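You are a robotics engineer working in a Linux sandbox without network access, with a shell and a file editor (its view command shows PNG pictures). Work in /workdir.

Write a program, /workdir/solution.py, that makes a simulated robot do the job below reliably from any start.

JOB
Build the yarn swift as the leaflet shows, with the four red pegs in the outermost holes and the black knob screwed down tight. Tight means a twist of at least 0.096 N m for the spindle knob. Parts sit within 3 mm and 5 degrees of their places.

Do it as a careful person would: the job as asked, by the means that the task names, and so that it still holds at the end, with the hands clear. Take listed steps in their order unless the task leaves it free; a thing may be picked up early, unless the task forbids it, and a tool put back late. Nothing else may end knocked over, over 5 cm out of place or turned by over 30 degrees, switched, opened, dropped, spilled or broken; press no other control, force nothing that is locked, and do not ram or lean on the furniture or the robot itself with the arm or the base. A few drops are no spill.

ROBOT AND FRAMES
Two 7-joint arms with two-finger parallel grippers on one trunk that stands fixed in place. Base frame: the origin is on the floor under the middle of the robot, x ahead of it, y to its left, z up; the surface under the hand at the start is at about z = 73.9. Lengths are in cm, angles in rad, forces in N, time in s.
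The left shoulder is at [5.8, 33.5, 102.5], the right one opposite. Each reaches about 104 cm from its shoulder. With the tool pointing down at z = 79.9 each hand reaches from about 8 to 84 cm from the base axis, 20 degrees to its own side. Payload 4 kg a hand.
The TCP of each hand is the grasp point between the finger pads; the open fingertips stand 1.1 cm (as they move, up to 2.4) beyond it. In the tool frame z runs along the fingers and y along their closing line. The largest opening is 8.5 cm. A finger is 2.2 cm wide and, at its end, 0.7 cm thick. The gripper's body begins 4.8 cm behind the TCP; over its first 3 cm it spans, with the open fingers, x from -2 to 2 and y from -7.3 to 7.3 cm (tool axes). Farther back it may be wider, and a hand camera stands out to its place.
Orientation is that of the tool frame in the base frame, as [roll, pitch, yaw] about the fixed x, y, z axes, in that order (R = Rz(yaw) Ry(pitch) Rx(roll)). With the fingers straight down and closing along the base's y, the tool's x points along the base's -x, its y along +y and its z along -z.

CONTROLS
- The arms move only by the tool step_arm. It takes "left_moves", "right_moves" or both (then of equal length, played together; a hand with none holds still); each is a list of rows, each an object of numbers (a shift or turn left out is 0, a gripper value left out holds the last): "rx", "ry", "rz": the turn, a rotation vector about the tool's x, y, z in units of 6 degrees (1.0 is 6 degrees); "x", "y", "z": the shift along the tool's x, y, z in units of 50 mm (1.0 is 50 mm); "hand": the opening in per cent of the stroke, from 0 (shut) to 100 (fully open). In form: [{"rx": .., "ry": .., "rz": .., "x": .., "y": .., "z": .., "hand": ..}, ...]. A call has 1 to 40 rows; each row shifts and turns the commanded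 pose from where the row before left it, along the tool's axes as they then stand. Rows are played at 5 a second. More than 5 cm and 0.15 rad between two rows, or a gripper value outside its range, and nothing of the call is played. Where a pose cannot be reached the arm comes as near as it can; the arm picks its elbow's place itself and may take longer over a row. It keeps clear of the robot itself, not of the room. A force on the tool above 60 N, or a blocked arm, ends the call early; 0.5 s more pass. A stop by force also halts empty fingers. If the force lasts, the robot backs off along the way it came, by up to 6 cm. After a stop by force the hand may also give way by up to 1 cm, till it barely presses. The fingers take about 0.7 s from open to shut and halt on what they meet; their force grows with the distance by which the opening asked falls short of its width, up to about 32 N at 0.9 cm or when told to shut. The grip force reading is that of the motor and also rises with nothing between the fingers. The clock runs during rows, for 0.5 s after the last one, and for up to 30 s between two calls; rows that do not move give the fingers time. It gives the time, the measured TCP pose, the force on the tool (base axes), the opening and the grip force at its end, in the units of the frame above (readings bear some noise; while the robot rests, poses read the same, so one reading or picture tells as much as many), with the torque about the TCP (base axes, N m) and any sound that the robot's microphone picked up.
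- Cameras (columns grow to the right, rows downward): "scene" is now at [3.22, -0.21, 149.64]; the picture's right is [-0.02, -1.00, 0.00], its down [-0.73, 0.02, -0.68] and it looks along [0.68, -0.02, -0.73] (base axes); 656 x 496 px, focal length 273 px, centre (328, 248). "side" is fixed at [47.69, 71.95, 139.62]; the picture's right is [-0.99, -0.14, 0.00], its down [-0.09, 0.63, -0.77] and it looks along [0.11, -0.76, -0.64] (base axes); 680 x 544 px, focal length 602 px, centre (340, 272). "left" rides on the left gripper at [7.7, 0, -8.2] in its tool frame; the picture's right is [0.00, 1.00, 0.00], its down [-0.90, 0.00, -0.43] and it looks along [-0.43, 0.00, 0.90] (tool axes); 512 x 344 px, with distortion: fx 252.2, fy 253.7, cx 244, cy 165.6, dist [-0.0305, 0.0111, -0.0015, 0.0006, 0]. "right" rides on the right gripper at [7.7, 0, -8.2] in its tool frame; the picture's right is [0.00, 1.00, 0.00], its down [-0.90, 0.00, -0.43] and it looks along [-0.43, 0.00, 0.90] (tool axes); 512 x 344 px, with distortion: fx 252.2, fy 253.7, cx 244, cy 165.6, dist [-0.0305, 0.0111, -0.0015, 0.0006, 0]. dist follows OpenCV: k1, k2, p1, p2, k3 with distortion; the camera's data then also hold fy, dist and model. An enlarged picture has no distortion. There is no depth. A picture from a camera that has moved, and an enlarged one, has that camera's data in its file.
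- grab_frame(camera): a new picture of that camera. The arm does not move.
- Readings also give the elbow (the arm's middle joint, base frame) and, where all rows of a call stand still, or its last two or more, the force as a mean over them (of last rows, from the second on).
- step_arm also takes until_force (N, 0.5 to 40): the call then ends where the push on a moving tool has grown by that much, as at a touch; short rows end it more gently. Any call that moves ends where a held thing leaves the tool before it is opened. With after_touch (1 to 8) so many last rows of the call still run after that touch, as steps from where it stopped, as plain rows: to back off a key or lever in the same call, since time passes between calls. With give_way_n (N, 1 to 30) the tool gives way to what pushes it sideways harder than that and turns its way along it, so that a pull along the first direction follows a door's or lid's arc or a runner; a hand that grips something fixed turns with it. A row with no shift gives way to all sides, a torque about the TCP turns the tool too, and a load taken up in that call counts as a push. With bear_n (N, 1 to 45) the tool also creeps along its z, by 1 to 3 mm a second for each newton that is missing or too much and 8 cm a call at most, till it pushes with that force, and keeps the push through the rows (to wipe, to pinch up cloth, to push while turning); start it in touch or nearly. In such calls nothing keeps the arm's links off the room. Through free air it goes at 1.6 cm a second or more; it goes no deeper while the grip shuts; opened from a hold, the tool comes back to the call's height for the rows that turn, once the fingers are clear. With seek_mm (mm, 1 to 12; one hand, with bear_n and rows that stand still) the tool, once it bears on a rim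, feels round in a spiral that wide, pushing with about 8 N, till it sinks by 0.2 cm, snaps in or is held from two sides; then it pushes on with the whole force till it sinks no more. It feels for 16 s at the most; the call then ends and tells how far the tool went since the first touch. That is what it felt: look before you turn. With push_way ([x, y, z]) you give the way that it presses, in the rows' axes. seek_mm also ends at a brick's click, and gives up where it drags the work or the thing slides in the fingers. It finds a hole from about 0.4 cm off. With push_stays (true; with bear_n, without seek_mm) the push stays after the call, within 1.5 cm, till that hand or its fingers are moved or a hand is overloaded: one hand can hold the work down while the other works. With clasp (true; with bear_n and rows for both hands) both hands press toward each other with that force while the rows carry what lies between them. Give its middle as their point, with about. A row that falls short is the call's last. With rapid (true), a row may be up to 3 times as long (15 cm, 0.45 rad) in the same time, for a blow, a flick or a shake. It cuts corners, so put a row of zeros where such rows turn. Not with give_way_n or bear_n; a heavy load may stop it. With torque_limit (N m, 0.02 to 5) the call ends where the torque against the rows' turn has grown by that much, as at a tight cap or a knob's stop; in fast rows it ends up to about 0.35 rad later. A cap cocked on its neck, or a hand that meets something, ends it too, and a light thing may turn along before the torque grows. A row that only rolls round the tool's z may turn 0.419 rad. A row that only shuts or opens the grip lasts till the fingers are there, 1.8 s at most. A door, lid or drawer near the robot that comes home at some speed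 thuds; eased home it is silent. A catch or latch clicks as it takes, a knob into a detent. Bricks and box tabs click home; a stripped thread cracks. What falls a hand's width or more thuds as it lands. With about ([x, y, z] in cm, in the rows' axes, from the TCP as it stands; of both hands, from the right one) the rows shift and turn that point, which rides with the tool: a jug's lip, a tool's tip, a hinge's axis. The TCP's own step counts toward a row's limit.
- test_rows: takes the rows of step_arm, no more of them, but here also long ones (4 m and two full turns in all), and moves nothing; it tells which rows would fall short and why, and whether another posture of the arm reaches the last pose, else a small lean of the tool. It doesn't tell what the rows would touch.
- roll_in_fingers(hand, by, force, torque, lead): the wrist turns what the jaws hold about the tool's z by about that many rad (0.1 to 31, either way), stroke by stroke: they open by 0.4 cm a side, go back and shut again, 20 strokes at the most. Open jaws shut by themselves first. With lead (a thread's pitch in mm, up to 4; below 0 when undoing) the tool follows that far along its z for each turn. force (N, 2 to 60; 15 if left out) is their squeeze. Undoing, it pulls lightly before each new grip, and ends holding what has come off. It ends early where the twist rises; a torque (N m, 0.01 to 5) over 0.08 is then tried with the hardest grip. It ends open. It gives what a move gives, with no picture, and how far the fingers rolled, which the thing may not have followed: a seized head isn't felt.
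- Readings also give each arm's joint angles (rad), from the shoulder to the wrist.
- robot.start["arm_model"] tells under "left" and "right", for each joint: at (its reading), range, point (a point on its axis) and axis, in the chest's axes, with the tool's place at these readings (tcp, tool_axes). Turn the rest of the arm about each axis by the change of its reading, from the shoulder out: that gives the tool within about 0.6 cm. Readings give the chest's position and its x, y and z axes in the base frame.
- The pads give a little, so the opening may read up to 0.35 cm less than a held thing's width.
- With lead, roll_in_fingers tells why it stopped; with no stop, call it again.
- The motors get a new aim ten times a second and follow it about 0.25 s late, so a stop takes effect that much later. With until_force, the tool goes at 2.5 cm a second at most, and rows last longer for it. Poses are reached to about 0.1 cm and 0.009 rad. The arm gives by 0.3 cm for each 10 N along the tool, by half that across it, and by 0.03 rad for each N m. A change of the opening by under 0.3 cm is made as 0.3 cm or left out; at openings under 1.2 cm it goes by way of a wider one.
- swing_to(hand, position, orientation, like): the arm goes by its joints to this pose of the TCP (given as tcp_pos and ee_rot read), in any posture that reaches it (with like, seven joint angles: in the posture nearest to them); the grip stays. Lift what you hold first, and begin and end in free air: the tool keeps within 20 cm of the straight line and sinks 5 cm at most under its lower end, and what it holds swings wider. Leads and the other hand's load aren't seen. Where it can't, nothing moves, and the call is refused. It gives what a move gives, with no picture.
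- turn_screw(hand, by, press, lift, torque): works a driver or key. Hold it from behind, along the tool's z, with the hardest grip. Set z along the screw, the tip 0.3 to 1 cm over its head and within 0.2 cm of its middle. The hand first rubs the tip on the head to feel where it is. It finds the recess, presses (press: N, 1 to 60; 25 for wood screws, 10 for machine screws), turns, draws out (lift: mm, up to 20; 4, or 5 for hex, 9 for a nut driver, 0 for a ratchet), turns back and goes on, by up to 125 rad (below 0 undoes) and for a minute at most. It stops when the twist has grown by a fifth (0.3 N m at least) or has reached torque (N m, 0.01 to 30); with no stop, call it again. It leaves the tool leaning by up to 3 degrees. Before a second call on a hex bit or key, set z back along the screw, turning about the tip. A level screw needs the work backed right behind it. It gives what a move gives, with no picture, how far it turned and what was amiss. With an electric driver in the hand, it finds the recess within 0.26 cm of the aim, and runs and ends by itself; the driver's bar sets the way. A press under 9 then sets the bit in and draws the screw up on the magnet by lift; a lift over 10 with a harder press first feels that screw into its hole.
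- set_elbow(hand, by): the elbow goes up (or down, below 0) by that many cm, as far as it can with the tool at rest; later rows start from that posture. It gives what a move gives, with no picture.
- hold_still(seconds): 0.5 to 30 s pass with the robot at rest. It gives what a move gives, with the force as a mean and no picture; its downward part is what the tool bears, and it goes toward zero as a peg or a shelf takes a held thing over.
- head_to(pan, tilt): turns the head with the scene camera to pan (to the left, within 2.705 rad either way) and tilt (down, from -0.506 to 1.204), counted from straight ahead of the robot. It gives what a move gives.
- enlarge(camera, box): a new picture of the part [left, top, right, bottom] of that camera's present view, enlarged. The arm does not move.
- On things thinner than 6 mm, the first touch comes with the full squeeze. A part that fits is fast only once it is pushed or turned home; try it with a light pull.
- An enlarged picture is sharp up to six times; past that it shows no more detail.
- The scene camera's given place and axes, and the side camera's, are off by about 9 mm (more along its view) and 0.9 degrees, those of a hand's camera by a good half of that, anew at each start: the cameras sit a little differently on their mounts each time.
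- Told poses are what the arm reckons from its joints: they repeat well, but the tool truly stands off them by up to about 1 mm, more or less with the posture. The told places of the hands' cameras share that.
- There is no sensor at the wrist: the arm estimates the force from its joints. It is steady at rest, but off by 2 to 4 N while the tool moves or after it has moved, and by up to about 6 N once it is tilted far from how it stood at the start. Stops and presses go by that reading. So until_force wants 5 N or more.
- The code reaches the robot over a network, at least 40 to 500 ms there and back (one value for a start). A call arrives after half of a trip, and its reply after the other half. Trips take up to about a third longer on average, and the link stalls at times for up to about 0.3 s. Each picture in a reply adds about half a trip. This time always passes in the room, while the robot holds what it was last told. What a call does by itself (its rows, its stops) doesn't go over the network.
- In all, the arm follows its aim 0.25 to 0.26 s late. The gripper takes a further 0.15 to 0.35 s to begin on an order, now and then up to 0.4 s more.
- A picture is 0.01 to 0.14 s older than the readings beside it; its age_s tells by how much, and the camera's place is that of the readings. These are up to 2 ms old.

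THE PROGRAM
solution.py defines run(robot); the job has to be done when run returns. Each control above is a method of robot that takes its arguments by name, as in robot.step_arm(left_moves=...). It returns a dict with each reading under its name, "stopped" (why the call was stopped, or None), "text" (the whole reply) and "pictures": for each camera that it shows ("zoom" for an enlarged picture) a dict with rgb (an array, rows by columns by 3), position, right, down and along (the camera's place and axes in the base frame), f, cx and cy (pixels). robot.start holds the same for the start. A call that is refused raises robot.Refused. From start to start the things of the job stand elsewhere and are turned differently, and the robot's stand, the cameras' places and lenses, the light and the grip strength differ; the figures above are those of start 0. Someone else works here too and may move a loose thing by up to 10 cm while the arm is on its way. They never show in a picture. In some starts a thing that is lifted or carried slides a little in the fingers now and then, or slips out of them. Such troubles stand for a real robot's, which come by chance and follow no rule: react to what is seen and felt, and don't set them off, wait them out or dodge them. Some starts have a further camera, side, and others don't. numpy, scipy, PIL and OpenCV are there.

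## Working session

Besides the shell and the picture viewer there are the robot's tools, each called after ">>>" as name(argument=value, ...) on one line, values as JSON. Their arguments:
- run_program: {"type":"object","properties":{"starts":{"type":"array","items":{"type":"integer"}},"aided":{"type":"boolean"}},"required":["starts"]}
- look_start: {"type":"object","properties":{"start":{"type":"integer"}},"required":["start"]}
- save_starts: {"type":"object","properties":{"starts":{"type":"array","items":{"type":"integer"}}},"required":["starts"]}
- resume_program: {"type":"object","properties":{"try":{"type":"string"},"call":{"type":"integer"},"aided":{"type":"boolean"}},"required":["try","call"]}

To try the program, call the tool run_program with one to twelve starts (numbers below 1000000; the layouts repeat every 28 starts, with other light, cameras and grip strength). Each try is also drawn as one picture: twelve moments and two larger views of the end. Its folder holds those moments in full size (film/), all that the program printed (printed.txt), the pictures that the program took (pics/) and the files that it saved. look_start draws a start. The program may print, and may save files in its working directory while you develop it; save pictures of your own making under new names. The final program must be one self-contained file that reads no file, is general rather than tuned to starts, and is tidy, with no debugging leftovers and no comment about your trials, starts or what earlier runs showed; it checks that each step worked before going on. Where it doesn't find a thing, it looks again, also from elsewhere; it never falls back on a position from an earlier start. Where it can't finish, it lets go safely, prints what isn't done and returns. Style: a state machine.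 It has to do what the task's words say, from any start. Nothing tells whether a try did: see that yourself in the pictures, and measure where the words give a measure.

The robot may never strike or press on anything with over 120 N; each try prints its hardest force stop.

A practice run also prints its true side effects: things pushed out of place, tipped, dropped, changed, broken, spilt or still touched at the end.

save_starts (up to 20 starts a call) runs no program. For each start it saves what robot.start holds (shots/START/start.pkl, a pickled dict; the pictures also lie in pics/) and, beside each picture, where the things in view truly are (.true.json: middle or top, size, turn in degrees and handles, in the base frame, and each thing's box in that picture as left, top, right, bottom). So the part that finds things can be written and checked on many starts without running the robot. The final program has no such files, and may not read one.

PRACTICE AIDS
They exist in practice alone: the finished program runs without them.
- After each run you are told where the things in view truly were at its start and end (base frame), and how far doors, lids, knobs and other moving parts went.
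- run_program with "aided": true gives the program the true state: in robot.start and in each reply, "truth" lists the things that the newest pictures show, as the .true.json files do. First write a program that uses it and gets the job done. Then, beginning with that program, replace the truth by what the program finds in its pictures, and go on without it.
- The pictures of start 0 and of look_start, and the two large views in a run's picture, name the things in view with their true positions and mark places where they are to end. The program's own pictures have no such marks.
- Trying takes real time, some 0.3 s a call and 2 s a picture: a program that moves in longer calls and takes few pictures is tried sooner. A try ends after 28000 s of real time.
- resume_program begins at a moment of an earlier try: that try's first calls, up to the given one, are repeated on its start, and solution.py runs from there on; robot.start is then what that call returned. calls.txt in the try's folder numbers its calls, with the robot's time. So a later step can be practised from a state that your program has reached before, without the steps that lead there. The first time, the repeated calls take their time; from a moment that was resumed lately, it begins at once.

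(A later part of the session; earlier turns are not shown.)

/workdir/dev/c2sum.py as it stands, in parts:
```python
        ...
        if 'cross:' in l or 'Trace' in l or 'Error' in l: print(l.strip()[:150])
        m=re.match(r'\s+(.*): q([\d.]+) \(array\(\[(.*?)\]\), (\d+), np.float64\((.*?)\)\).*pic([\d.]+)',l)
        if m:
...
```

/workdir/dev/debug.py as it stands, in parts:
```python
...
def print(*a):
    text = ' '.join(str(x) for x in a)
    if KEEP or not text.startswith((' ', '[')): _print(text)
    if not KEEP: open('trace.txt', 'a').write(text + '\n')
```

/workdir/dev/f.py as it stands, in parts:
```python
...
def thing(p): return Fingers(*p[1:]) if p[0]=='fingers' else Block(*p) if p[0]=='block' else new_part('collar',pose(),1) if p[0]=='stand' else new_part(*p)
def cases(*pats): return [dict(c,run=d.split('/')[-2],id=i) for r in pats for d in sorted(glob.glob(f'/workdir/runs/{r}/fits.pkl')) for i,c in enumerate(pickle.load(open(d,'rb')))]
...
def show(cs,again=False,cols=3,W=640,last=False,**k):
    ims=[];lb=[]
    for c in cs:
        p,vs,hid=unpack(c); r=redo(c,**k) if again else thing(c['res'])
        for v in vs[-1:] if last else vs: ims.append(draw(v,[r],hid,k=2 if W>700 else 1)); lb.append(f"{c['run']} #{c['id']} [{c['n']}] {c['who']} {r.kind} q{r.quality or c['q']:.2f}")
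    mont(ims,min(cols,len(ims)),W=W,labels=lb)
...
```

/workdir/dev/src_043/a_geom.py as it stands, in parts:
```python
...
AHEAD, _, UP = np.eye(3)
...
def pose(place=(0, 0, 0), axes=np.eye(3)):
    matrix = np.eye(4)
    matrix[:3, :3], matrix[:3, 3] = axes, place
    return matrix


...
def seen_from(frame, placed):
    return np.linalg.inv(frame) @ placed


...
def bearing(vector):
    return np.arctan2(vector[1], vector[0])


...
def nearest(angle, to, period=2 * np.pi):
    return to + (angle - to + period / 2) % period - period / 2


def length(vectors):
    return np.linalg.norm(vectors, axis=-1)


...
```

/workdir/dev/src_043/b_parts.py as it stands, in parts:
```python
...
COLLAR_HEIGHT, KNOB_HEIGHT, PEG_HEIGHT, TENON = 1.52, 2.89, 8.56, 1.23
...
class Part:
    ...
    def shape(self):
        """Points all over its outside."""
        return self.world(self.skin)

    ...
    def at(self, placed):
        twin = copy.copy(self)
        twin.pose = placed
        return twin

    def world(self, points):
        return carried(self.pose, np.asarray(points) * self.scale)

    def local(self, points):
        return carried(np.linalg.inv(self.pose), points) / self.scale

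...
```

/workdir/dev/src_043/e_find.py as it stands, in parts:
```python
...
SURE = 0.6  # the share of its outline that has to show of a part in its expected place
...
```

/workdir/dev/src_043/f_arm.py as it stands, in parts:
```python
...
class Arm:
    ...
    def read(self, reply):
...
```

```bash
cd /workdir; cat src/c_fit.py; sed -n 1,135p src/b_parts.py; cat dev/f.py dev/h.py
```

```text
# ---------------------------------------------------------------- pictures and outline fitting

class View:
    """A picture without distortion, with its camera and what stands in its way."""

    def __init__(self, picture, camera):
        axes = np.c_[picture["right"], picture["down"], picture["along"]]
        self.told = pose(picture["position"], Rotation.from_matrix(axes).as_matrix())
        self.focal, self.centre = picture["f"], np.array([picture["cx"], picture["cy"]])
        self.rgb = np.sqrt(cv2.GaussianBlur(picture["rgb"].astype(np.float32) ** 2, (0, 0), 0.8))
        self.size = np.array(self.rgb.shape[1::-1])
        self.camera, self.hidden_by = camera, camera.hidden_by

    @property
    def frame(self):
        return self.told @ self.camera.error

    @property
    def eye(self):
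        return self.frame[:3, 3]

    def depth(self, points):
        return (points - self.eye) @ self.frame[:3, 2]

    def project(self, points, frame=None):
        frame = self.frame if frame is None else frame
        seen = (points - frame[:3, 3]) @ frame[:3, :3]
        return seen[..., :2] / np.maximum(seen[..., 2:], 0.5) * self.focal + self.centre

    def on_plane(self, pixels, height):
        flat = (np.asarray(pixels, float) - self.centre) / self.focal
        rays = flat @ self.frame[:3, :2].T + self.frame[:3, 2]
        return self.eye + rays * (height - self.eye[2]) / np.minimum(rays[..., 2:], -1e-3)

    def sample(self, pixels, image=None):
        return cv2.remap(self.rgb if image is None else image, pixels.astype(np.float32), None,
                         cv2.INTER_LINEAR, borderMode=cv2.BORDER_REPLICATE)

    def shows(self, points, hidden_by=()):
        pixels = self.project(points)
        shown = (self.depth(points) > 3) & np.all((pixels > 3) & (pixels < self.size - 4), axis=1)
        for thing in (*self.hidden_by, *hidden_by):
            if shown.any():
                shown[shown] = ~thing.hides(self.eye, points[shown])
        return shown


class Camera:
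    """A camera of the robot; `error` is how it truly sits against its told pose."""

    def __init__(self, robot, name):
        self.robot, self.name = robot, name
        self.error, self.hidden_by = np.eye(4), []
        self.lens = View(robot.start["pictures"][name], self)
        self.told = self.lens.told

    def look(self, points=None):
        """A new view: the whole, or enlarged to show these points."""
        size = self.lens.size
        corner, span = np.zeros(2), size
        if points is not None:
            pixels = np.clip(self.lens.project(points, self.told @ self.error), 0, size)
            span = size * np.clip(1.25 * max(np.ptp(pixels, axis=0) / size) + 0.04, 1 / 6, 1)
            corner = np.clip((pixels.min(0) + pixels.max(0) - span) / 2, 0, size - span)
        box = [int(edge) for edge in (*corner, *(corner + span))]
        view = View(self.robot.enlarge(camera=self.name, box=box)["pictures"]["zoom"], self)
        self.told = view.told
        return view


class Edges:
    """The visible outline of a part in one view, and where the picture has edges near it."""
    CONTRAST = 1.5  # grey levels a pixel

    def __init__(self, part, view, hidden_by):
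        points, tangents = part.outline(view)
        shown = view.shows(part.world(points), hidden_by)
        self.view, self.points = view, points[shown]
        self.world = part.world(self.points)
        self.pixels = view.project(self.world)
        along = view.project(part.world(self.points + 0.01 * tangents[shown])) - self.pixels
        self.normals = along[:, ::-1] * (1, -1) / np.maximum(length(along), 1e-9)[:, None]
        self.grain = view.depth(self.world) / view.focal  # cm a pixel
        self.noise = np.maximum(0.5, (0.04 if part.kind == "knob" else 0.02) / self.grain)

    def support(self, motions, trials, coarseness):
        """How well each trial, a mix of the outline's motions, lays it on edges of the right direction."""
        shrink = float(min(1, np.median(self.grain) / coarseness))
        image = cv2.resize(self.view.rgb, None, fx=shrink, fy=shrink, interpolation=cv2.INTER_AREA)
        du, dv = np.gradient(image, axis=1), np.gradient(image, axis=0)
        uu, uv, vv = (du * du).sum(2), (du * dv).sum(2), (dv * dv).sum(2)
        whole = uu + vv + 4 * self.CONTRAST ** 2
        shares = [(c * c * uu + 2 * c * s * uv + s * s * vv) / whole for c, s, _ in ring(1, 0, 24)[:12]]
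        maps = np.array([cv2.GaussianBlur(np.pad(share ** 4, 1), (0, 0), 0.8) for share in shares])
        bins = np.rint(np.arctan2(*self.normals.T[::-1]) * 12 / np.pi).astype(int) % 12
        total, stride = np.zeros(len(trials)), len(bins) // 100 + 1
        for index in range(0, len(bins), stride):
            pixels = self.view.project(self.world[index] + trials @ motions[:, index])
            u, v = np.clip((pixels + 0.5) * shrink + 1, 0, np.array(image.shape[1::-1]) + 1).astype(int).T
            total += maps[bins[index], v, u]
        return total * stride

    def match(self, reach):
        """Finds, across the outline, the likeliest edge within `reach` cm."""
        width = np.maximum(reach / self.grain, 3 * self.noise + 0.5)
        steps = np.arange(-int(width.max()) - 2, int(width.max()) + 3)
        spots = self.pixels[:, None] + steps[:, None] * self.normals[:, None]
        sideways = self.normals[:, None, ::-1] * (1.5, -1.5)
        left, right = self.view.sample(spots + sideways), self.view.sample(spots - sideways)
        light = (left ** 2 + right ** 2 + self.view.sample(spots) ** 2) / 3  # a lens blurs light, not grey levels
        across = length(np.gradient(light, axis=1)) / np.sqrt(4 * light.mean((1, 2)) + 1)[:, None]
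        peak = (across[:, 1:-1] > across[:, :-2]) & (across[:, 1:-1] >= across[:, 2:])
        peak &= (across > np.maximum(self.CONTRAST, length(left - right) / 2))[:, 1:-1]
        merit = peak * np.sqrt(across[:, 1:-1]) * np.maximum(0, 1.2 - (steps[1:-1] / width[:, None]) ** 2)
        rows, best = np.arange(len(merit)), merit.argmax(1) + 1
        before, top, after = (across[rows, best + k] for k in (-1, 0, 1))
        offset = steps[best] + 0.5 * (after - before) / np.maximum(2 * top - before - after, 1e-6)
        self.found = merit.max(1) > 0
        self.targets = self.pixels + np.where(self.found, offset, 0)[:, None] * self.normals
        return self

    def errors(self, part):
        miss = self.view.project(part.world(self.points)) - self.targets
        return (miss * self.normals).sum(1) / self.noise


def likely_changes(outlines, moved, spread, count):
    """Searches a grid over all that `spread` allows for the few best changes of pose."""
    motions = [np.array([moved(step).world(edges.points) - edges.world for step in np.diag(spread) * 1e-3]) * 1e3
               for edges in outlines]
    across = np.hstack([((edges.view.project(edges.world + motion * 1e-3) - edges.pixels) * edges.normals).sum(2)
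                        * edges.grain * 1e3 for edges, motion in zip(outlines, motions)])
    sizes, ways = np.linalg.eigh(across @ across.T / across.shape[1])
    sizes = np.sqrt(np.maximum(sizes, 1e-12))
    coarseness = max(0.04, 0.7 * np.median(outlines[0].grain))
    while np.prod(2 * (2.5 * sizes // coarseness) + 1) > 30000:
        coarseness *= 1.15
    grid = np.stack(np.meshgrid(*[np.arange(-n, n + 1) for n in 2.5 * sizes // coarseness]), -1).reshape(-1, 6)
    grid = grid[length(grid * coarseness / sizes) < 2.7]
    trials = (grid * coarseness / sizes) @ ways.T
    score = sum(edges.support(motion, trials, coarseness * 1.2) for edges, motion in zip(outlines, motions))
    best = []
    while len(best) < count and score.max() > 0:
        best.append(trials[score.argmax()] * spread)
        score[length(grid - grid[score.argmax()]) < 2.5] = 0
    return best


def fit(part, views, shift, tilt=(0, 0, 0), axes=np.eye(3), about=None, hidden_by=(), tries=3):
    """The part, moved so that its outline lies on the views' edges; the share that does is its quality.

    `shift` and `tilt` tell how far it may be off along and about `axes`, which stand at `about`.
    """
    about = part.middle if about is None else about
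    spread = np.r_[shift, tilt]

    def moved(change):
        return part.moved(axes @ change[:3], turn(axes @ change[3:]), about)

    def outlines(change):
        every = [Edges(moved(change), view, hidden_by) for view in views]
        return [edges for edges in every if len(edges.points) >= 12]

    def refined(change):
        for width in (0.2, 0.14, 0.1, 0.06, 0.06):
            matches = [edges.match(width) for edges in outlines(change)]
            if not matches:
                return 0.0, change
            found, ease = np.concatenate([edges.found for edges in matches]), width / 0.06

            def errors(trial):
                there = moved(trial)
                return np.concatenate([edges.errors(there) for edges in matches]) / ease, found * 0.2 * ease ** 2

            change = solve(errors, spread, change, rounds=2)
        return np.mean(found / (1 + (errors(change)[0] / 2) ** 4)), change

    def merit(outcome):
        return outcome[0] - 0.01 * np.sum((outcome[1] / np.maximum(spread, 1e-9)) ** 2)

    first = outlines(np.zeros(6))
    starts = [np.zeros(6)] + (likely_changes(first, moved, spread, tries) if first and tries else [])
    quality, change = max(map(refined, starts), key=merit)
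    result = moved(change)
    result.quality = float(quality)
    return result


# ---------------------------------------------------------------- the kit, at its nominal size

BAR_LENGTH, BAR_WIDTH, BAR_HEIGHT = 42.0, 3.05, 1.72
HOLE_PLACES, HOLE_RADIUS, BORE_RADIUS, NOTCH = (11.46, 15.28, 19.1), 0.508, 0.468, 1.6
FOOT_RADIUS, FOOT_HEIGHT, SPINDLE_TOP = 7.17, 2.26, 6.98
COLLAR_HEIGHT, KNOB_HEIGHT, PEG_HEIGHT, TENON = 1.52, 2.89, 8.56, 1.23
BLOCK_HALF, BLOCK_HEIGHT = 5.25, 1.4

# Turned parts: convex pieces, each a list of (radius, height) from the bottom up.
PROFILES = {
    "foot": [[(FOOT_RADIUS, 0.58), (FOOT_RADIUS, 1.86), (6.8, FOOT_HEIGHT)],
             [(0.38, FOOT_HEIGHT), (0.38, SPINDLE_TOP)]],
    "collar": [[(1.585, 0), (1.63, 0.05), (1.63, 1.47), (1.585, COLLAR_HEIGHT)]],
    "knob": [[(1.04, 0), (1.04, 1.53)], [(1.58, 1.53), (1.58, 2.6), (1.31, KNOB_HEIGHT)]],
    "peg": [[(0.35, 0), (0.48, 0.15), (0.48, TENON)], [(0.868, TENON), (0.727, 7.2)],
            [(0.727, 7.2), (0.895, 7.62), (0.858, 8.16), (0.49, PEG_HEIGHT)]],
}


class Part:
    """One thing of the kit; its origin is the middle of its underside."""
    overturned = False
    likely, clear = 0.53, 0.72  # shares of its outline that have to show for it to be found, and to leave no doubt

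    def __init__(self, kind, placed, scale):
        self.kind, self.pose, self.scale = kind, placed, scale
        self.quality = 0.0

    @property
    def place(self):
        return self.pose[:3, 3]

    @property
    def axis(self):
        return self.pose[:3, 2]

    @property
    def middle(self):
        return self.world(UP * self.height / 2)

    @property
    def upright(self):
        return self.axis[2] > 0.998

    @property
    def shape(self):
        """Points all over its outside."""
        return self.world(self.skin)

    @property
    def close_up(self):
        """What a close look at it has to show."""
        return np.vstack([self.world(self.focus), around(self.middle, max(3.0, self.height / 2))])

    def at(self, placed):
        twin = copy.copy(self)
        twin.pose = placed
        return twin

    def world(self, points):
        return carried(self.pose, np.asarray(points) * self.scale)

    def local(self, points):
        return carried(np.linalg.inv(self.pose), points) / self.scale

    def moved(self, shift=(0, 0, 0), spin=np.eye(3), about=np.zeros(3)):
        return self.at(pose(about + shift - spin @ about, spin) @ self.pose)

    def gripped(self, tool):
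        """The part as it lies once the tool's pads have squared and centred it."""
        closing = tool[:3, 1]
        return self.moved(closing * ((tool[:3, 3] - self.middle) @ closing),
                          turn(np.cross(self.flank(closing), closing)), self.middle)

    def hides(self, eye, points):
        eye, points = self.local(eye), self.local(points)
        return np.any([solid.blocks(eye, points, 0.15) for solid in self.solids], axis=0)


class Turned(Part):
    """The foot, the collar, the knob or a peg."""
    SOLIDS = {kind: [Solid(np.vstack([ring(*point) for point in piece])) for piece in pieces]
              for kind, pieces in PROFILES.items()}

    def __init__(self, kind, placed, scale):
        super().__init__(kind, placed, scale)
        self.solids, self.height = self.SOLIDS[kind], PROFILES[kind][-1][-1][1]
        rings = [ring(radius, height, 8 + int(5 * radius)) for piece in PROFILES[kind]
                 for lower, upper in zip(piece, piece[1:]) for radius, height in line(lower, upper, 1.5)]
        self.skin = np.vstack([np.zeros(3), *rings])
        self.focus = self.skin[self.skin[:, 2] < 3]

    def columns(self):
        """What it takes up, seen from above: rows of two end points, a radius and the height of the top."""
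        return [[*self.world(UP * piece[0][1])[:2], *self.world(UP * piece[-1][1])[:2],
                 max(piece)[0] * self.scale, self.world(solid.corners)[:, 2].max()]
                for piece, solid in zip(PROFILES[self.kind], self.solids)]

    def resembles(self, other):
        return other.kind == self.kind

    def headings(self):
        """The headings with which a hand can hold it, its axis lying flat between the pads."""
        if abs(self.axis[2]) > 0.99:
            return np.arange(36) * 10 * DEG
        return bearing(self.axis) + np.array([0, np.pi])

    def flank(self, closing):
        """The way that the side faces on which a pad closes."""
        return closing - self.axis * (self.axis @ closing)

    def tipped(self, heading):
        return tipping(self.axis, heading)

    def outline(self, view):
        """Points on the edges that the view should show, and the edges' directions."""
        eye = self.local(view.eye)
        points, tangents = [], []
        for solid in self.solids:
            pixels = view.project(self.world(solid.corners)).astype(np.float32)
            order = cv2.convexHull(pixels, returnPoints=False).ravel()
            order = np.r_[order, order[0]]
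            run = np.r_[0, np.cumsum(length(np.diff(pixels[order], axis=0)))]
            marks = np.linspace(0, run[-1], int(np.clip(run[-1] / 4, 24, 140)), endpoint=False)
            side = np.searchsorted(run, marks, "right") - 1
            first, step = solid.corners[order[side]], np.diff(solid.corners[order], axis=0)[side]
            rim = first + step * ((marks - run[side]) / np.diff(run)[side])[:, None]
            free = np.ones(len(rim), bool)
            for other in self.solids:
                if other is not solid:
                    free &= ~other.blocks(eye, rim, 0.02, beyond=9.0)
            points.append(rim[free])
            tangents.append(step[free])
"""f.py RUN ids...: draws the recorded fits (a trailing r: refit with the present source). exec me for cases()/redo()."""
exec(open('/workdir/dev/h.py').read()); np.set_printoptions(precision=2)
import functools
@functools.lru_cache(3)
def chunk(run_,k): return pickle.load(open(f'/workdir/runs/{run_}/log{k:02d}.pkl','rb'))
def entry(run_,n): return chunk(run_,n//150)[n%150]
def thing(p): return Fingers(*p[1:]) if p[0]=='fingers' else Block(*p) if p[0]=='block' else new_part('collar',pose(),1) if p[0]=='stand' else new_part(*p)
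def cases(*pats): return [dict(c,run=d.split('/')[-2],id=i) for r in pats for d in sorted(glob.glob(f'/workdir/runs/{r}/fits.pkl')) for i,c in enumerate(pickle.load(open(d,'rb')))]
def unpack(c):
    vs=[]
    for n,told,name,err,fing in c['views']:
        pic=entry(c['run'],n)[2]['pictures']['zoom']
        vs.append(View({**pic,'rgb':cv2.imdecode(pic['png'],1)},types.SimpleNamespace(name=name,error=err,hidden_by=[thing(a) for a in fing]))); vs[-1].told=told
    return thing(c['part']),vs,[thing(h) for h in c['hid']]
def redo(c,**k):
    p,vs,hid=unpack(c); a=dict(shift=c['shift'],tilt=c['tilt'],axes=c['axes'],about=c['about'],hidden_by=hid,tries=c['tries']); a.update(k)
    return fit(p,vs,**a)
def show(cs,again=False,cols=3,W=640,last=False,**k):
    ims=[];lb=[]
    for c in cs:
        p,vs,hid=unpack(c); r=redo(c,**k) if again else thing(c['res'])
        for v in vs[-1:] if last else vs: ims.append(draw(v,[r],hid,k=2 if W>700 else 1)); lb.append(f"{c['run']} #{c['id']} [{c['n']}] {c['who']} {r.kind} q{r.quality or c['q']:.2f}")
    mont(ims,min(cols,len(ims)),W=W,labels=lb)
if sys.argv[0].endswith('/f.py'):
    C=cases(sys.argv[1]); show([C[int(x)] for x in sys.argv[2:] if x.isdigit()],'r' in sys.argv,last='l' in sys.argv)
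import sys,glob,os,pickle,time,json; sys.path.insert(0,'/workdir/dev')
from lg import *
src=''.join(open(f).read() for f in sorted(glob.glob('/workdir/src/[a-y]_*.py')))
open('/workdir/dev/_all.py','w').write(src)
exec(compile(src,'/workdir/dev/_all.py','exec'))
def tr(e,k): return [t for t in e['truth'] if k in t['name']]
def tscale(L):
    return [t for e in L for t in e['truth'] if 'arm' in t['name']][0]['size'][0]/42
def tpart(t,k,s):
    c=np.array(t['centre']); c[2]-=t['size'][2]/2
    return new_part(k,pose(c,turn(UP*t['yaw']*DEG)),s)
def draw(view,parts,hidden_by=(),g=0.8,k=1):
    im=(255*(np.clip(view.rgb,0,255)/255)**g).astype(np.uint8)
    if k!=1: im=cv2.resize(im,None,fx=k,fy=k)
    for p in parts:
        E=Edges(p,view,hidden_by)
        if not len(E.points): continue
        E.match(0.06); ok=E.found&(abs(E.errors(p))<2)
        for (u,v),o in zip((E.pixels+.5)*k-.5,ok): cv2.circle(im,(int(round(u*16)),int(round(v*16))),12,(0,255,0) if o else (255,0,255),-1,cv2.LINE_AA,4)
    return im
RUNS=sorted([r.split('/')[-1] for r in glob.glob('/workdir/runs/01[02]_*')], key=lambda s:int(s.split('start')[1]))
def shot_truth(s):
    T={}
    for f in glob.glob(f'/workdir/shots/{s}/pics/*.true.json'):
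        for t in json.load(open(f))['things']: T[t['name'],tuple(t['centre'])]=t
    return dict(truth=list(T.values()))
import types
def fit_case(c):
    vs=[]
    for pic,name,err,fing in c['views']:
        vs.append(View({**pic,'rgb':cv2.imdecode(pic['png'],1)},types.SimpleNamespace(name=name,error=err,hidden_by=[Fingers(*a) for a in fing])))
    return new_part(*c['part']),vs,[new_part(*h) for h in c['hid']]
def terr(r,c):
    ts=[t for t in c['truth'] if r.kind in t['name']]
    return min((r.middle-t['centre'] for t in ts),key=length) if ts else np.full(3,np.nan)
def cases(*runs): return [dict(c,run=r,id=i) for r in runs for i,c in enumerate(pickle.load(open(f'/workdir/dev/fits_{r}.pkl','rb')))]
```

```bash
cd /workdir; awk '/FETCH peg 2/{f=1} f{print} /SEAT peg 2/{if(f)exit}' runs/042_start213/trace.txt | sed 's/ #[0-9]* way//; s/  */ /g' | cut -c1-120 | grep -v " follow " | tail -62
```

```text
[576] t=911.6 SURVEY peg 2 left
 [581] #229 sighting s pale q0.98 moved [ 0.03 -0.01 -0.1 ] err [ 0.07 0.04 -0.09] tilt 0.2/0 dyaw 0.5
 [582] #230 sighting s dark q0.95 moved [ 0.05 -0.07 -0.05] err [ 0.12 0.01 -0.15] tilt 3.7/4 dyaw 0.4
 [584] #232 confirm s peg q0.09 moved [ 0.05 -0.05 0.07] err [ -8.46 -21.94 8.82] tilt 3.9/90
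 [586] #234 confirm s peg q0.24 moved [ 0.08 -0.13 -0.01] err [0.3 1.52 0.35] tilt 91.0/107
 [587] #236 candidates s peg q0.59 moved [-0.02 0.31 0.07] err [ 0.82 0.46 -0.97] tilt 90.3/107
 [587] #237 candidates s peg q0.89 moved [ 0.03 0.37 -0.03] err [ 0.87 0.53 -1.06] tilt 91.7/107
 [594] #256 candidates l peg q0.94 moved [ 0.18 -0.83 -0.01] err [ 0.08 -0.76 -0.05] tilt 90.0/90
 [594] #257 candidates l peg q1.00 moved [ 0.1 0.03 -0.02] err [-0. 0.1 -0.06] tilt 90.6/90
[597] t=937.2 CHOOSE peg 2 left
[598] t=937.2 FETCH peg 2 left
 grasp left [61.2 47.07 78.85] h6 l-15
 [604] #258 sight l peg q0.83 moved [-0.25 -0.16 0.06] err [-0.05 -0.05 -0.12] tilt 0.0/0
 grasp left [60.95 46.91 78.91] h6 l-15
 [608] #259 sight l peg q0.84 moved [ 0.01 -0. 0.05] err [-0.04 -0.05 -0.07] tilt 0.0/0
 [613] #260 sight_load l peg q0.87 moved [0.04 0.01 0.04] err [-0.1 0. -0.14] tilt 1.6/2
[613] t=958.0 LINE_UP peg 2 left
 placing [57.91 5.77 84.5 ] h-2 l-16
 [621] #261 __init__ r dark q0.93 moved [ 0.12 0.17 -0.03] err [ 0.19 0.26 -0.12] tilt 4.0/4 dyaw 0.2
 watcher 38 cm, 10 deg
 [623] #262 sight_load l peg q0.89 moved [ 0.05 -0.01 0.08] err [ 0.01 0.1 -0.03] tilt 1.4/2
 [624] #263 measure l dark q0.97 moved [-0.12 -0.27 0.08] err [ 0.07 -0. -0.05] tilt 3.9/4 dyaw 0.3
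 [627] [ 0.12 0.03 -1.23] tcpz 86.99 pressed -1.30 tip [ 0.2 -0. ] q[0.92 0.96]
 [630] [-0.02 -0.03 -0.32] tcpz 86.10 pressed -1.31 tip [ 0.2 -0. ] q[0.92 0.9 ]
 [633] [-0.04 -0.02 -0.34] tcpz 86.10 pressed -1.30 tip [-0.9 -3.3] q[0.9 0.83]
 [636] [-0. -0.01 -0.34] tcpz 86.10 pressed -1.31 tip [-0.5 -3. ] q[0.91 0.84]
[636] t=987.0 INSERT peg 2 left
 [639] [-0. -0.02 -0.27] tcpz 86.01 pressed -1.31 tip [-0.5 -3. ] q[0.91 0.8 ]
 [642] [-0.01 -0.01 -0.17] tcpz 85.89 pressed -1.31 tip [-0.4 -3. ] q[0.91 0.7 ]
 [645] [-0. -0.01 -0.05] tcpz 85.80 pressed -1.31 tip [-0.4 -3. ] q[0.91 0.88]
 [648] [-0. -0.01 0.06] tcpz 85.69 pressed -1.31 tip [-0.5 -3. ] q[0.91 0.92]
 [651] [-0. 0. 0.16] tcpz 85.60 pressed -1.30 tip [-0.5 -3. ] q[0.93 0.91]
 [654] [-0. 0.01 0.21] tcpz 85.49 pressed -1.25 tip [-0.5 -3. ] q[0.94 0.9 ]
 [657] [-0.02 0.05 0.24] tcpz 85.38 pressed -1.16 tip [-0.5 -3. ] q[0.92 0.89]
 [660] [-0.02 0.04 0.24] tcpz 85.28 pressed -1.07 tip [-0.5 -3. ] q[0.93 0.85]
 [663] [-0.04 0.08 0.24] tcpz 85.18 pressed -0.98 tip [-0.5 -3.1] q[0.9 0.84]
 [666] [-0.03 0.08 0.25] tcpz 85.30 pressed -1.08 tip [-0.4 -3. ] q[0.94 0.88]
 [669] [-0.02 0.04 -0.01] tcpz 85.54 pressed -1.08 tip [-0.5 -3. ] q[0.92 0.92]
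 [672] [-0.01 0.05 -0.22] tcpz 85.73 pressed -1.09 tip [-0.5 -3. ] q[0.91 0.7 ]
 [675] [-0.01 0.05 -0.39] tcpz 85.93 pressed -1.08 tip [-0.5 -3. ] q[0.92 0.92]
 [678] [-0.01 0.05 -0.58] tcpz 86.13 pressed -1.09 tip [-0.5 -3. ] q[0.92 0.86]
[678] t=1020.4 LINE_UP peg 2 left
 placing [57.88 5.79 84.44] h-2 l-16
 [684] #300 __init__ r dark q0.91 moved [ 0.13 0.19 -0.04] err [ 0.11 0.29 -0.13] tilt 3.4/3 dyaw 0.0
 watcher 38 cm, 10 deg
 [686] #301 sight_load l peg q0.92 moved [ 0.06 -0.02 0.03] err [-0.01 0.06 -0.07] tilt 1.4/2
 [687] #302 measure l dark q0.97 moved [-0.09 -0.26 0.07] err [ 0.02 0.03 -0.06] tilt 3.3/3 dyaw 0.1
 [690] [ 0.03 -0.04 -1.18] tcpz 86.71 pressed -1.09 tip [-0. -0.2] q[0.91 0.89]
 [693] [-0.02 -0.07 -0.38] tcpz 85.91 pressed -1.08 tip [-0. -0.2] q[0.91 0.91]
 [696] [-0.06 0.05 -0.29] tcpz 85.83 pressed -1.08 tip [-0.3 -2.3] q[0.91 0.88]
 [699] [ 0.06 -0.04 -0.39] tcpz 85.90 pressed -1.10 tip [ 0.1 -3.1] q[0.93 0.9 ]
 [702] [-0.02 0.02 -0.36] tcpz 85.90 pressed -1.09 tip [-0.5 -2.5] q[0.92 0.88]
[702] t=1041.4 INSERT peg 2 left
 [705] [-0.02 0.02 -0.26] tcpz 85.76 pressed -1.09 tip [-0.5 -2.5] q[0.92 0.87]
 [708] [-0.02 0.02 -0.19] tcpz 85.66 pressed -1.09 tip [-0.5 -2.5] q[0.91 0.74]
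 [711] [-0.01 0.01 -0.07] tcpz 85.58 pressed -1.08 tip [-0.5 -2.6] q[0.93 0.86]
 [714] [-0.02 0.03 0.05] tcpz 85.46 pressed -1.09 tip [-0.5 -2.6] q[0.92 0.84]
 [717] [-0.02 0.01 0.1 ] tcpz 85.37 pressed -1.03 tip [-0.5 -2.5] q[0.92 0.86]
 [720] [-0.05 -0.01 0.11] tcpz 85.27 pressed -0.93 tip [-0.5 -2.5] q[0.93 0.77]
 [723] [-0.01 -0. 0.23] tcpz 85.12 pressed -0.93 tip [-0.5 -2.5] q[0.94 0.82]
 [726] [-0. -0.01 0.31] tcpz 85.03 pressed -0.92 tip [-0.5 -2.5] q[0.95 0.9 ]
[726] t=1060.5 SEAT peg 2 left
```

```bash
cd /workdir; cat > dev/_u.py <<'E'
import sys,glob,os,json,numpy as np,cv2
from scipy.spatial.transform import Rotation as Ro
def load(n):
    d=f'/workdir/runs/043_start{n}'
    calls=[int(l.split()[0]) for l in open(d+'/calls.txt') if 'enlarge' in l]
    pics=sorted(glob.glob(d+'/pics/*_zoom.png'),key=lambda f:int(os.path.basename(f).split('_')[0]))
    return dict(zip(calls,pics))
def cam(f):
    j=json.load(open(f[:-3]+'json')); R=Ro.from_matrix(np.c_[j['right'],j['down'],j['along']]).as_matrix()
    return np.array(j['position']),R,np.array([[j['f'],0,j['cx']],[0,j['f'],j['cy']],[0,0,1]])
rows=[]
for n,g,last,after in ((229,519,626,632),(236,512,599,605),(242,484,543,549)):
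    m=load(n); a,b=m[last],m[after]; pa,Ra,Ka=cam(a); pb,Rb,Kb=cam(b)
    A=cv2.imread(a); B=cv2.warpPerspective(cv2.imread(b),Ka@Ra.T@Rb@np.linalg.inv(Kb),A.shape[1::-1])
    print(n,'watcher moved',(pa-pb).round(2))
    gA,gB=[cv2.cvtColor(x,cv2.COLOR_BGR2GRAY) for x in (A,B)]
    rows.append(np.hstack([A,B,np.dstack([gB,gB,gA])]))
    pg,Rg,_=cam(m[g]); G=cv2.imread(m[g]).astype(float)
    def ball(I):
        r=(I[...,2]>1.7*I[...,1])&(I[...,2]>50); r[:200]=0; r[:,:190]=0; r[:,300:]=0
        v,u=np.nonzero(r); return u.mean().round(1),v.mean().round(1),np.sort(v)[-60:].mean().round(1)
    print(' gauge',ball(G))
    for c in range(last-1-27,last,3):
        p,R,_=cam(m[c]); ax=R@Rg.T@[0,0,1]; right=R[:,0]; fw=np.cross([0,0,1],right)
        tcp=p+R@np.array([0,0.9*7.7-0.43*8.2,0.43*7.7+0.9*8.2])
        print(' ',c,'tcp',tcp.round(2),'fa %.2f side %.2f'%(np.degrees(ax@fw),np.degrees(ax@right)),ball(cv2.imread(m[c]).astype(float)))
cv2.imwrite('/workdir/dev/m.png',np.vstack(rows))
E
python3 dev/_u.py | sed 's/np.float64//g'
```

```text
229 watcher moved [0. 0. 0.]
 gauge ((253.0), (268.1), (319.7))
  598 tcp [39.3   4.58 84.57] fa -0.85 side 0.01 ((252.4), (267.1), (318.9))
  601 tcp [39.29  4.58 84.44] fa -0.86 side 0.01 ((252.5), (267.6), (319.1))
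  604 tcp [39.26  4.58 84.31] fa -0.86 side 0.01 ((252.5), (267.7), (319.1))
  607 tcp [39.23  4.58 84.19] fa -0.87 side 0.01 ((252.4), (267.2), (319.1))
  610 tcp [39.23  4.58 84.1 ] fa -0.86 side 0.01 ((252.4), (267.6), (319.1))
  613 tcp [39.24  4.57 83.9 ] fa -0.86 side 0.01 ((252.4), (267.4), (319.1))
  616 tcp [39.26  4.57 83.69] fa -0.87 side 0.01 ((252.4), (267.4), (319.1))
  619 tcp [39.26  4.58 83.49] fa -0.86 side 0.01 ((252.5), (267.6), (319.2))
  622 tcp [39.25  4.57 83.37] fa -0.84 side 0.01 ((252.4), (267.3), (319.1))
  625 tcp [39.35  4.67 83.28] fa -0.83 side 0.01 ((252.4), (267.3), (319.4))
236 watcher moved [0.01 0.   0.  ]
 gauge ((228.9), (268.2), (326.9))
  571 tcp [51.1  16.9  85.85] fa 2.43 side 0.11 ((228.9), (267.7), (325.8))
  574 tcp [51.08 16.83 85.68] fa 2.35 side 0.11 ((228.7), (269.0), (327.7))
  577 tcp [51.06 16.76 85.44] fa 1.85 side 0.11 ((229.0), (268.3), (326.9))
  580 tcp [51.07 16.75 85.22] fa 1.86 side 0.11 ((229.0), (267.9), (326.6))
  583 tcp [51.08 16.76 85.01] fa 1.85 side 0.11 ((228.8), (269.2), (328.4))
  586 tcp [51.09 16.75 84.82] fa 1.87 side 0.11 ((228.7), (268.9), (327.7))
  589 tcp [50.9  16.69 84.67] fa 0.03 side 0.11 ((228.9), (269.4), (328.7))
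  592 tcp [50.91 16.57 84.78] fa 0.02 side 0.11 ((229.1), (269.0), (328.6))
  595 tcp [50.88 16.57 84.58] fa 0.03 side 0.11 ((229.1), (269.1), (328.5))
  598 tcp [50.93 16.59 84.42] fa 0.02 side 0.11 ((228.9), (269.6), (329.0))
242 watcher moved [ 0.   -0.01  0.  ]
 gauge ((240.7), (279.0), (342.5))
  515 tcp [58.35  2.26 84.32] fa 0.96 side 0.24 ((240.2), (280.0), (343.4))
  518 tcp [58.33  2.25 84.23] fa 0.94 side 0.24 ((240.2), (280.0), (343.4))
  521 tcp [58.35  2.27 84.15] fa 0.95 side 0.24 ((240.3), (279.9), (343.4))
  524 tcp [58.34  2.25 84.03] fa 0.94 side 0.24 ((240.2), (279.9), (343.3))
  527 tcp [58.36  2.28 83.95] fa 0.94 side 0.24 ((240.2), (280.0), (343.3))
  530 tcp [58.34  2.25 83.83] fa 0.94 side 0.24 ((240.3), (280.0), (343.2))
  533 tcp [58.33  2.26 83.63] fa 0.25 side 0.24 ((240.2), (279.8), (342.8))
  536 tcp [58.33  2.25 83.42] fa 0.26 side 0.24 ((240.2), (279.7), (342.8))
  539 tcp [58.34  2.28 83.22] fa 0.24 side 0.24 ((240.1), (279.8), (342.7))
  542 tcp [58.27  2.26 82.99] fa 0.26 side 0.24 ((240.1), (279.8), (342.7))
```

View /workdir/dev/m.png

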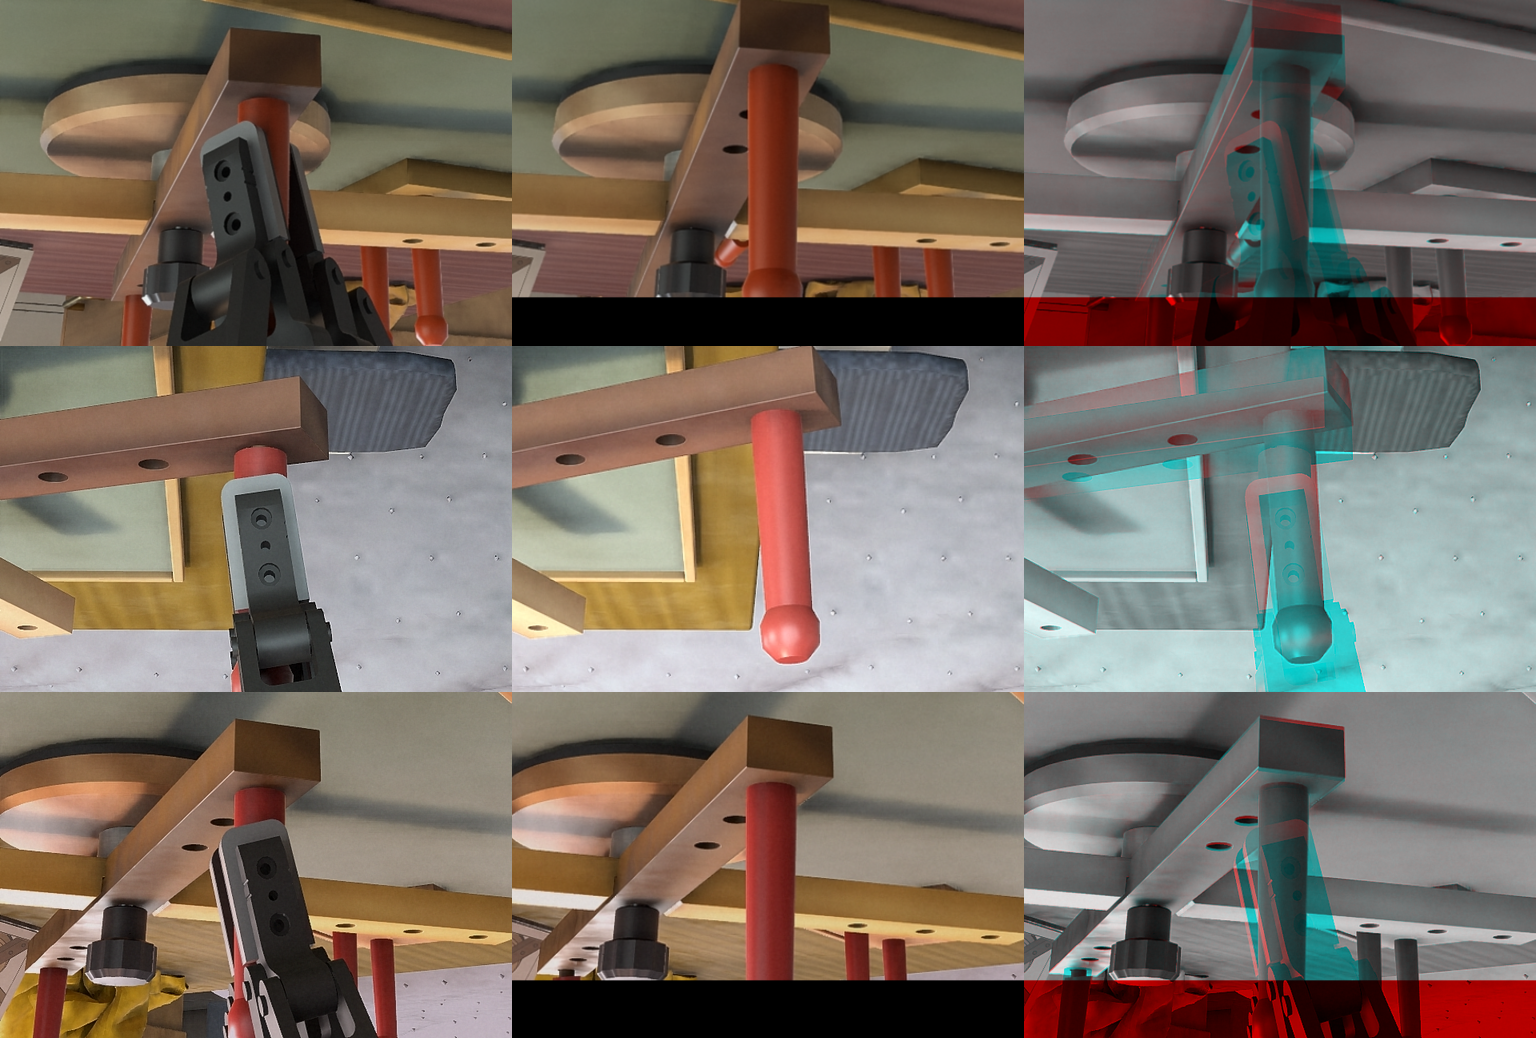

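```bash
cd /workdir; cat > dev/_u.py <<'E'
exec(open('/workdir/dev/f.py').read())
C=cases('040_*','041_*','042_*')
import collections
rows=collections.defaultdict(list)
for i,c in enumerate(C):
    if c['who']=='__init__' and c['part'][0] in('dark','pale') and c['hid'][0][0]=='peg':
        b,p=thing(c['res']),thing(c['hid'][0]); s=np.sign(b.local(p.place)[0]); out=s*b.pose[2,0]*19.1
        t=[t for t in c['truth'] if b.kind in t['name']]
        if not t: continue
        nxt=[d for d in C[i+1:i+5] if d['who']=='measure']
        o2=s*thing(nxt[0]['res']).pose[2,0]*19.1 if nxt else np.nan
        eye=c['views'][0][1][:3,3]; ang=np.degrees(abs(nearest(bearing(p.place-eye)-b.heading,0,np.pi)))
        rows[b.kind].append((out,t[0]['tilt'],ang,o2,c['run'],c['n'],c['q']))
for k,R in rows.items():
    o=np.array([r[0] for r in R if r[1]==0]); a=np.array([r[2] for r in R if r[1]==0])
    print(k,len(o),'mean',o.mean().round(3),'sd',o.std().round(3),np.percentile(o,[0,2,10,50,90,98,100]), 'along',o[a<35].std().round(3),'across',o[a>=35].std().round(3))
print([ (r[4][-6:],r[5],round(r[0],2),round(r[2])) for r in rows['pale'] if abs(r[0])>0.09])
g=[]
for i,c in enumerate(C):
    if c['who']=='sight_load' and c['part'][0]=='peg' and C[i-1]['who'] in('sight','candidates') and thing(c['part']).upright:
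        p,r=thing(c['part']),thing(c['res']); t=min((t for t in c['truth'] if 'swift peg' in t['name']),key=lambda t:length(r.middle-t['centre']))
        g.append((*(np.degrees(np.cross(r.axis,p.axis))@c['axes'])[:2],t['tilt']))
g=np.array(g); print(len(g)); 
for k in (0,1,2,3): print(k,np.sort(g[g[:,2]==k,1]).round(1))
print('side',np.percentile(g[:,0],[0,5,50,95,100]))
E
python3 dev/_u.py | sed 's/np.float64//g'
```

```text
dark 138 mean 0.002 sd 0.056 [-0.18 -0.1  -0.07  0.01  0.07  0.12  0.15] along 0.052 across 0.056
pale 137 mean -0.01 sd 0.064 [-0.16 -0.12 -0.1  -0.01  0.07  0.11  0.13] along 0.053 across 0.054
[('art119', 647, (-0.12), 63), ('art159', 779, (0.09), 9), ('tart37', 753, (-0.1), 40), ('tart60', 626, (-0.12), 51), ('tart62', 636, (-0.1), 55), ('tart85', 823, (-0.1), 60), ('tart85', 877, (-0.14), 56), ('tart99', 727, (-0.16), 70), ('tart99', 764, (0.13), 26), ('tart99', 834, (0.11), 30), ('art172', 983, (-0.1), 54), ('art173', 853, (-0.09), 48), ('art176', 746, (0.1), 29), ('art181', 946, (-0.09), 49), ('art182', 824, (-0.11), 63), ('art184', 698, (-0.1), 68), ('art196', 1169, (-0.1), 45), ('art200', 889, (-0.1), 53), ('art200', 941, (-0.1), 58), ('art200', 1016, (0.11), 11), ('art200', 1069, (0.12), 28), ('art202', 746, (-0.11), 39), ('art202', 822, (0.09), 11), ('art202', 884, (0.09), 29), ('art209', 860, (-0.12), 50)]
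143
0 [-3.8 -2.2 -1.6 -1.6 -1.2 -0.9 -0.8 -0.8 -0.8 -0.8 -0.7 -0.6 -0.6 -0.5 -0.5 -0.5 -0.5 -0.5 -0.5 -0.5 -0.5 -0.5 -0.5 -0.5 -0.5 -0.5 -0.4 -0.4 -0.4 -0.4 -0.4 -0.4 -0.4 -0.4 -0.4 -0.4 -0.4 -0.4 -0.4
 -0.4 -0.4 -0.4 -0.4 -0.4 -0.4 -0.4 -0.4 -0.4 -0.4 -0.4 -0.4 -0.3 -0.3 -0.3 -0.3 -0.3 -0.3 -0.3 -0.3 -0.3 -0.3 -0.3 -0.3 -0.3 -0.3 -0.3 -0.3 -0.2 -0.2 -0.2 -0.2 -0.2 -0.2 -0.2 -0.2 -0.2 -0.2 -0.2
 -0.2 -0.2 -0.2 -0.2 -0.2 -0.2 -0.2 -0.2 -0.2 -0.2 -0.2 -0.2 -0.2 -0.2 -0.2 -0.2 -0.2 -0.2 -0.2 -0.1 -0.1 -0.1 -0.1 -0.1 -0.1 -0.1 -0.1 -0.1 -0.1 -0.1 -0.1 -0.1 -0.1 -0.1 -0.  -0.  -0.  -0.  -0.
 -0.   0.   0.   0.   0.   0.   0.   0.   0.   0.1  0.1  0.1  0.1  0.1  0.1  0.1  0.1  0.1  0.2  0.3  0.3]
1 [-0.7  0.2  0.4  0.4]
2 [1.3]
3 []
side [-0.31 -0.2   0.04  0.32  0.95]
```

```bash
cd /workdir; cat > dev/_u.py <<'E'
exec(open('/workdir/dev/f.py').read())
C=cases('040_*','041_*','042_*')
import collections
H=collections.defaultdict(list)
for c in C:
    if c['who']=='sighting' and c['part'][0]=='dark' and c['q']>SURE:
        t=[t for t in c['truth'] if 'dark' in t['name']][0]
        H[c['run']].append('%.2f%s'%(thing(c['res']).pose[2,0]*20.6,'*' if t['tilt'] else ''))
for k,v in H.items(): print(k[-5:],' '.join(v[:9]))
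G=None; out=[]
for i,c in enumerate(C):
    if c['who']=='sight': G=None
    if c['who']=='sight_load' and c['part'][0]=='peg':
        if i+1<len(C) and C[i+1]['who']=='sight_load' and C[i+1]['n']==c['n']: continue
        cam=c['views'][0][1]@c['views'][0][3]; r=thing(c['res']); r=r.at(seen_from(cam,r.pose))
        if C[i-1]['who'] in('sight','candidates') and thing(c['part']).upright: G=r; gq=c['q']; g0=np.degrees(np.cross(thing(c['res']).axis,thing(c['part']).axis))@c['axes'][:,1]; continue
        if G is None: continue
        a,b=G.world([UP*TENON,UP*7.9]),r.world([UP*TENON,UP*7.9]); d=np.cross(b-a,a/length(a)[:,None])[:,0]
        t=min((t for t in c['truth'] if 'swift peg' in t['name']),key=lambda t:length(thing(c['res']).middle-t['centre']))
        out.append((np.degrees(np.cross(r.axis,G.axis)[0]),*d,g0,gq,c['q'],t['tilt'],int(c['run'].split('start')[1]),c['id']))
out=np.array(out); print(len(out)); print(np.median(abs(out[:,:3]),0)*1.48)
np.set_printoptions(precision=3,suppress=True)
print(out[(abs(out[:,0])>0.35)|(abs(out[:,1:3]).max(1)>0.02)])
E
python3 dev/_u.py | sed 's/np.float64//g; s/  */ /g'
```

```text
rt112 0.00 0.60* -0.00 -0.01 0.00
rt119 0.10 0.15 0.11 0.11 0.10
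rt145 0.02 0.06 0.02 0.02 0.01
rt152 -0.16 -0.13 -0.16 -0.16 -0.16 -0.16 -0.15
rt158 0.05 0.09 0.05 0.04 0.04
rt159 -0.03 0.08 -0.02 -0.02 -0.00
art37 0.02 0.06 0.01 0.02 0.02
art60 -0.01 0.42* -0.01 0.00 -0.00
art62 -0.03 0.00 -0.03 -0.03 -0.02
art67 -0.10 -0.07 -0.10 -0.11 -0.11
art85 -0.04 0.96* 0.04 -0.03 -0.03
art99 -0.18 1.24* -0.17 -0.18 -0.18
rt170 -0.07 0.05 -0.07 -0.06 -0.07
rt171 -0.33 -0.26 -0.30 -0.35 -0.35 -0.34 -0.34
rt172 -0.13 -0.09 -0.10 -0.14 -0.13 -0.13 -0.12 -0.21 -0.21
rt173 -0.03 0.01 0.58* -0.02 -0.03 -0.03 -0.03
rt176 -0.08 0.54* -0.06 -0.07 -0.09
rt177 0.08 0.17 0.08 0.07 -0.07 0.07 0.04 -0.14 -0.09
rt178 -0.04 -0.01 -0.04 -0.04 -0.04 -0.11 -0.11 -0.18 -0.18
rt180 0.07 0.11 0.07 0.08 0.07
rt181 -0.02 -0.02 1.44* -0.01 -0.02 -0.12 0.03 -0.05 0.03
rt182 -0.02 -0.01 0.03 -0.01 -0.01 -0.01 -0.02 0.10 -0.01
rt184 -0.11 0.87* -0.11 -0.12 -0.12 -0.12 -0.20 0.08 0.18
rt196 -0.04 1.32* -0.03 -0.04 -0.04 -0.36 -0.41 -0.27 -0.25
rt197 -0.10 0.60* 1.36* 0.03 -0.04 -0.09 -0.09 -0.08
rt199 -0.00 0.03 -0.01 -0.01 -0.02
rt200 -0.12 0.11* -0.08 -0.12 -0.12 -0.12 -0.12
rt202 -0.03 0.97* -0.02 -0.02 -0.03 -0.03 -0.02
rt203 -0.02 1.42* 0.00 -0.01 -0.01 -0.02 -0.01 -0.02 -0.02
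rt205 0.13 0.18 0.12 0.13 0.12
rt207 0.03 0.81* 0.03 0.04 0.04 0.02
rt209 -0.05 -0.06 0.63* -0.06 -0.05 -0.04 -0.04 -0.04
rt211 -0.20 -0.09 -0.20 -0.20 -0.20 -0.20 -0.20
rt213 0.01 0.01 1.18* 1.32* -0.05 -0.05 -0.01 -0.04 -0.03
rt215 0.21 0.21 0.21 0.25 0.25 0.21 0.21 0.23 0.23
144
[0.11 0.01 0. ]
[[ -0.347 -0.032 0.006 -0.262 0.831 0.818 0. 112. 357. ]
 [ -1.533 -0.029 -0.021 -0.188 0.72 0.675 0. 119. 309. ]
 [ 1.127 0.143 0.014 -1.644 0.768 0.845 0. 152. 208. ]
 [ 1.193 0.143 0.008 -1.644 0.768 0.84 1. 152. 237. ]
 [ 1.216 0.147 0.01 -1.644 0.768 0.867 1. 152. 264. ]
 [ -0.393 -0.015 -0.006 -0.202 0.809 0.781 0. 152. 309. ]
 [ -0.027 -0.122 -0.191 -0.337 0.822 0.778 0. 158. 206. ]
 [ -0.234 -0.129 -0.197 -0.337 0.822 0.812 0. 158. 239. ]
 [ -0.468 -0.047 -0.006 0.303 0.773 0.772 0. 170. 225. ]
 [ -0.453 -0.09 -0.091 -0.402 0.801 0.841 0. 170. 323. ]
 [ -2.381 -0.336 -0.193 -0.645 0.833 0.825 2. 172. 671. ]
 [ 1.782 0.225 0.024 -2.203 0.752 0.787 0. 177. 196. ]
 [ -1.203 -0.028 0.104 -0.27 0.956 0.888 1. 178. 240. ]
 [ -0.25 -0.007 0.02 -0.242 0.892 0.952 0. 178. 357. ]
 [ 0.081 -0.015 -0.037 0.065 0.902 0.935 1. 182. 324. ]
 [ 0.365 0.05 0.002 -0.545 0.832 0.86 0. 197. 305. ]
 [ -0.411 -0.011 0.001 -0.25 0.882 0.869 0. 199. 202. ]
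 [ -1.931 -0.195 -0.037 -0.376 0.873 0.841 2. 199. 288. ]
 [ -1.982 -0.197 -0.034 -0.376 0.873 0.834 0. 199. 313. ]
 [ -1.039 -0.123 -0.029 -0.204 0.846 0.846 1. 200. 300. ]
 [ -0.959 -0.116 -0.031 -0.204 0.846 0.84 0. 200. 327. ]
 [ 1.318 0.172 0.013 -1.564 0.872 0.822 0. 200. 374. ]]
```

```bash
cd /workdir; cat > dev/_u.py <<'E'
exec(open('/workdir/dev/f.py').read())
C=cases('040_*','041_*','042_*')
S=[]
for i,c in enumerate(C):
    if c['who']=='sight_load' and c['part'][0]=='peg' and C[i-1]['who'] in('sight','candidates') and thing(c['part']).upright:
        g0=np.degrees(np.cross(thing(c['res']).axis,thing(c['part']).axis))@c['axes'][:,1]
        if abs(g0)>0.85: S.append(c); print(c['run'],c['id'],round(g0,2))
S+=[c for c in C if c['run']=='040_start119' and c['id']==309]
show(S,cols=3,W=512,last=True)
E
python3 dev/_u.py
```

```text
040_start152 206 -1.64
040_start152 328 -0.85
041_start177 194 -2.2
042_start200 282 -3.77
042_start200 372 -1.56
042_start207 355 -1.18
042_start213 260 1.33
```

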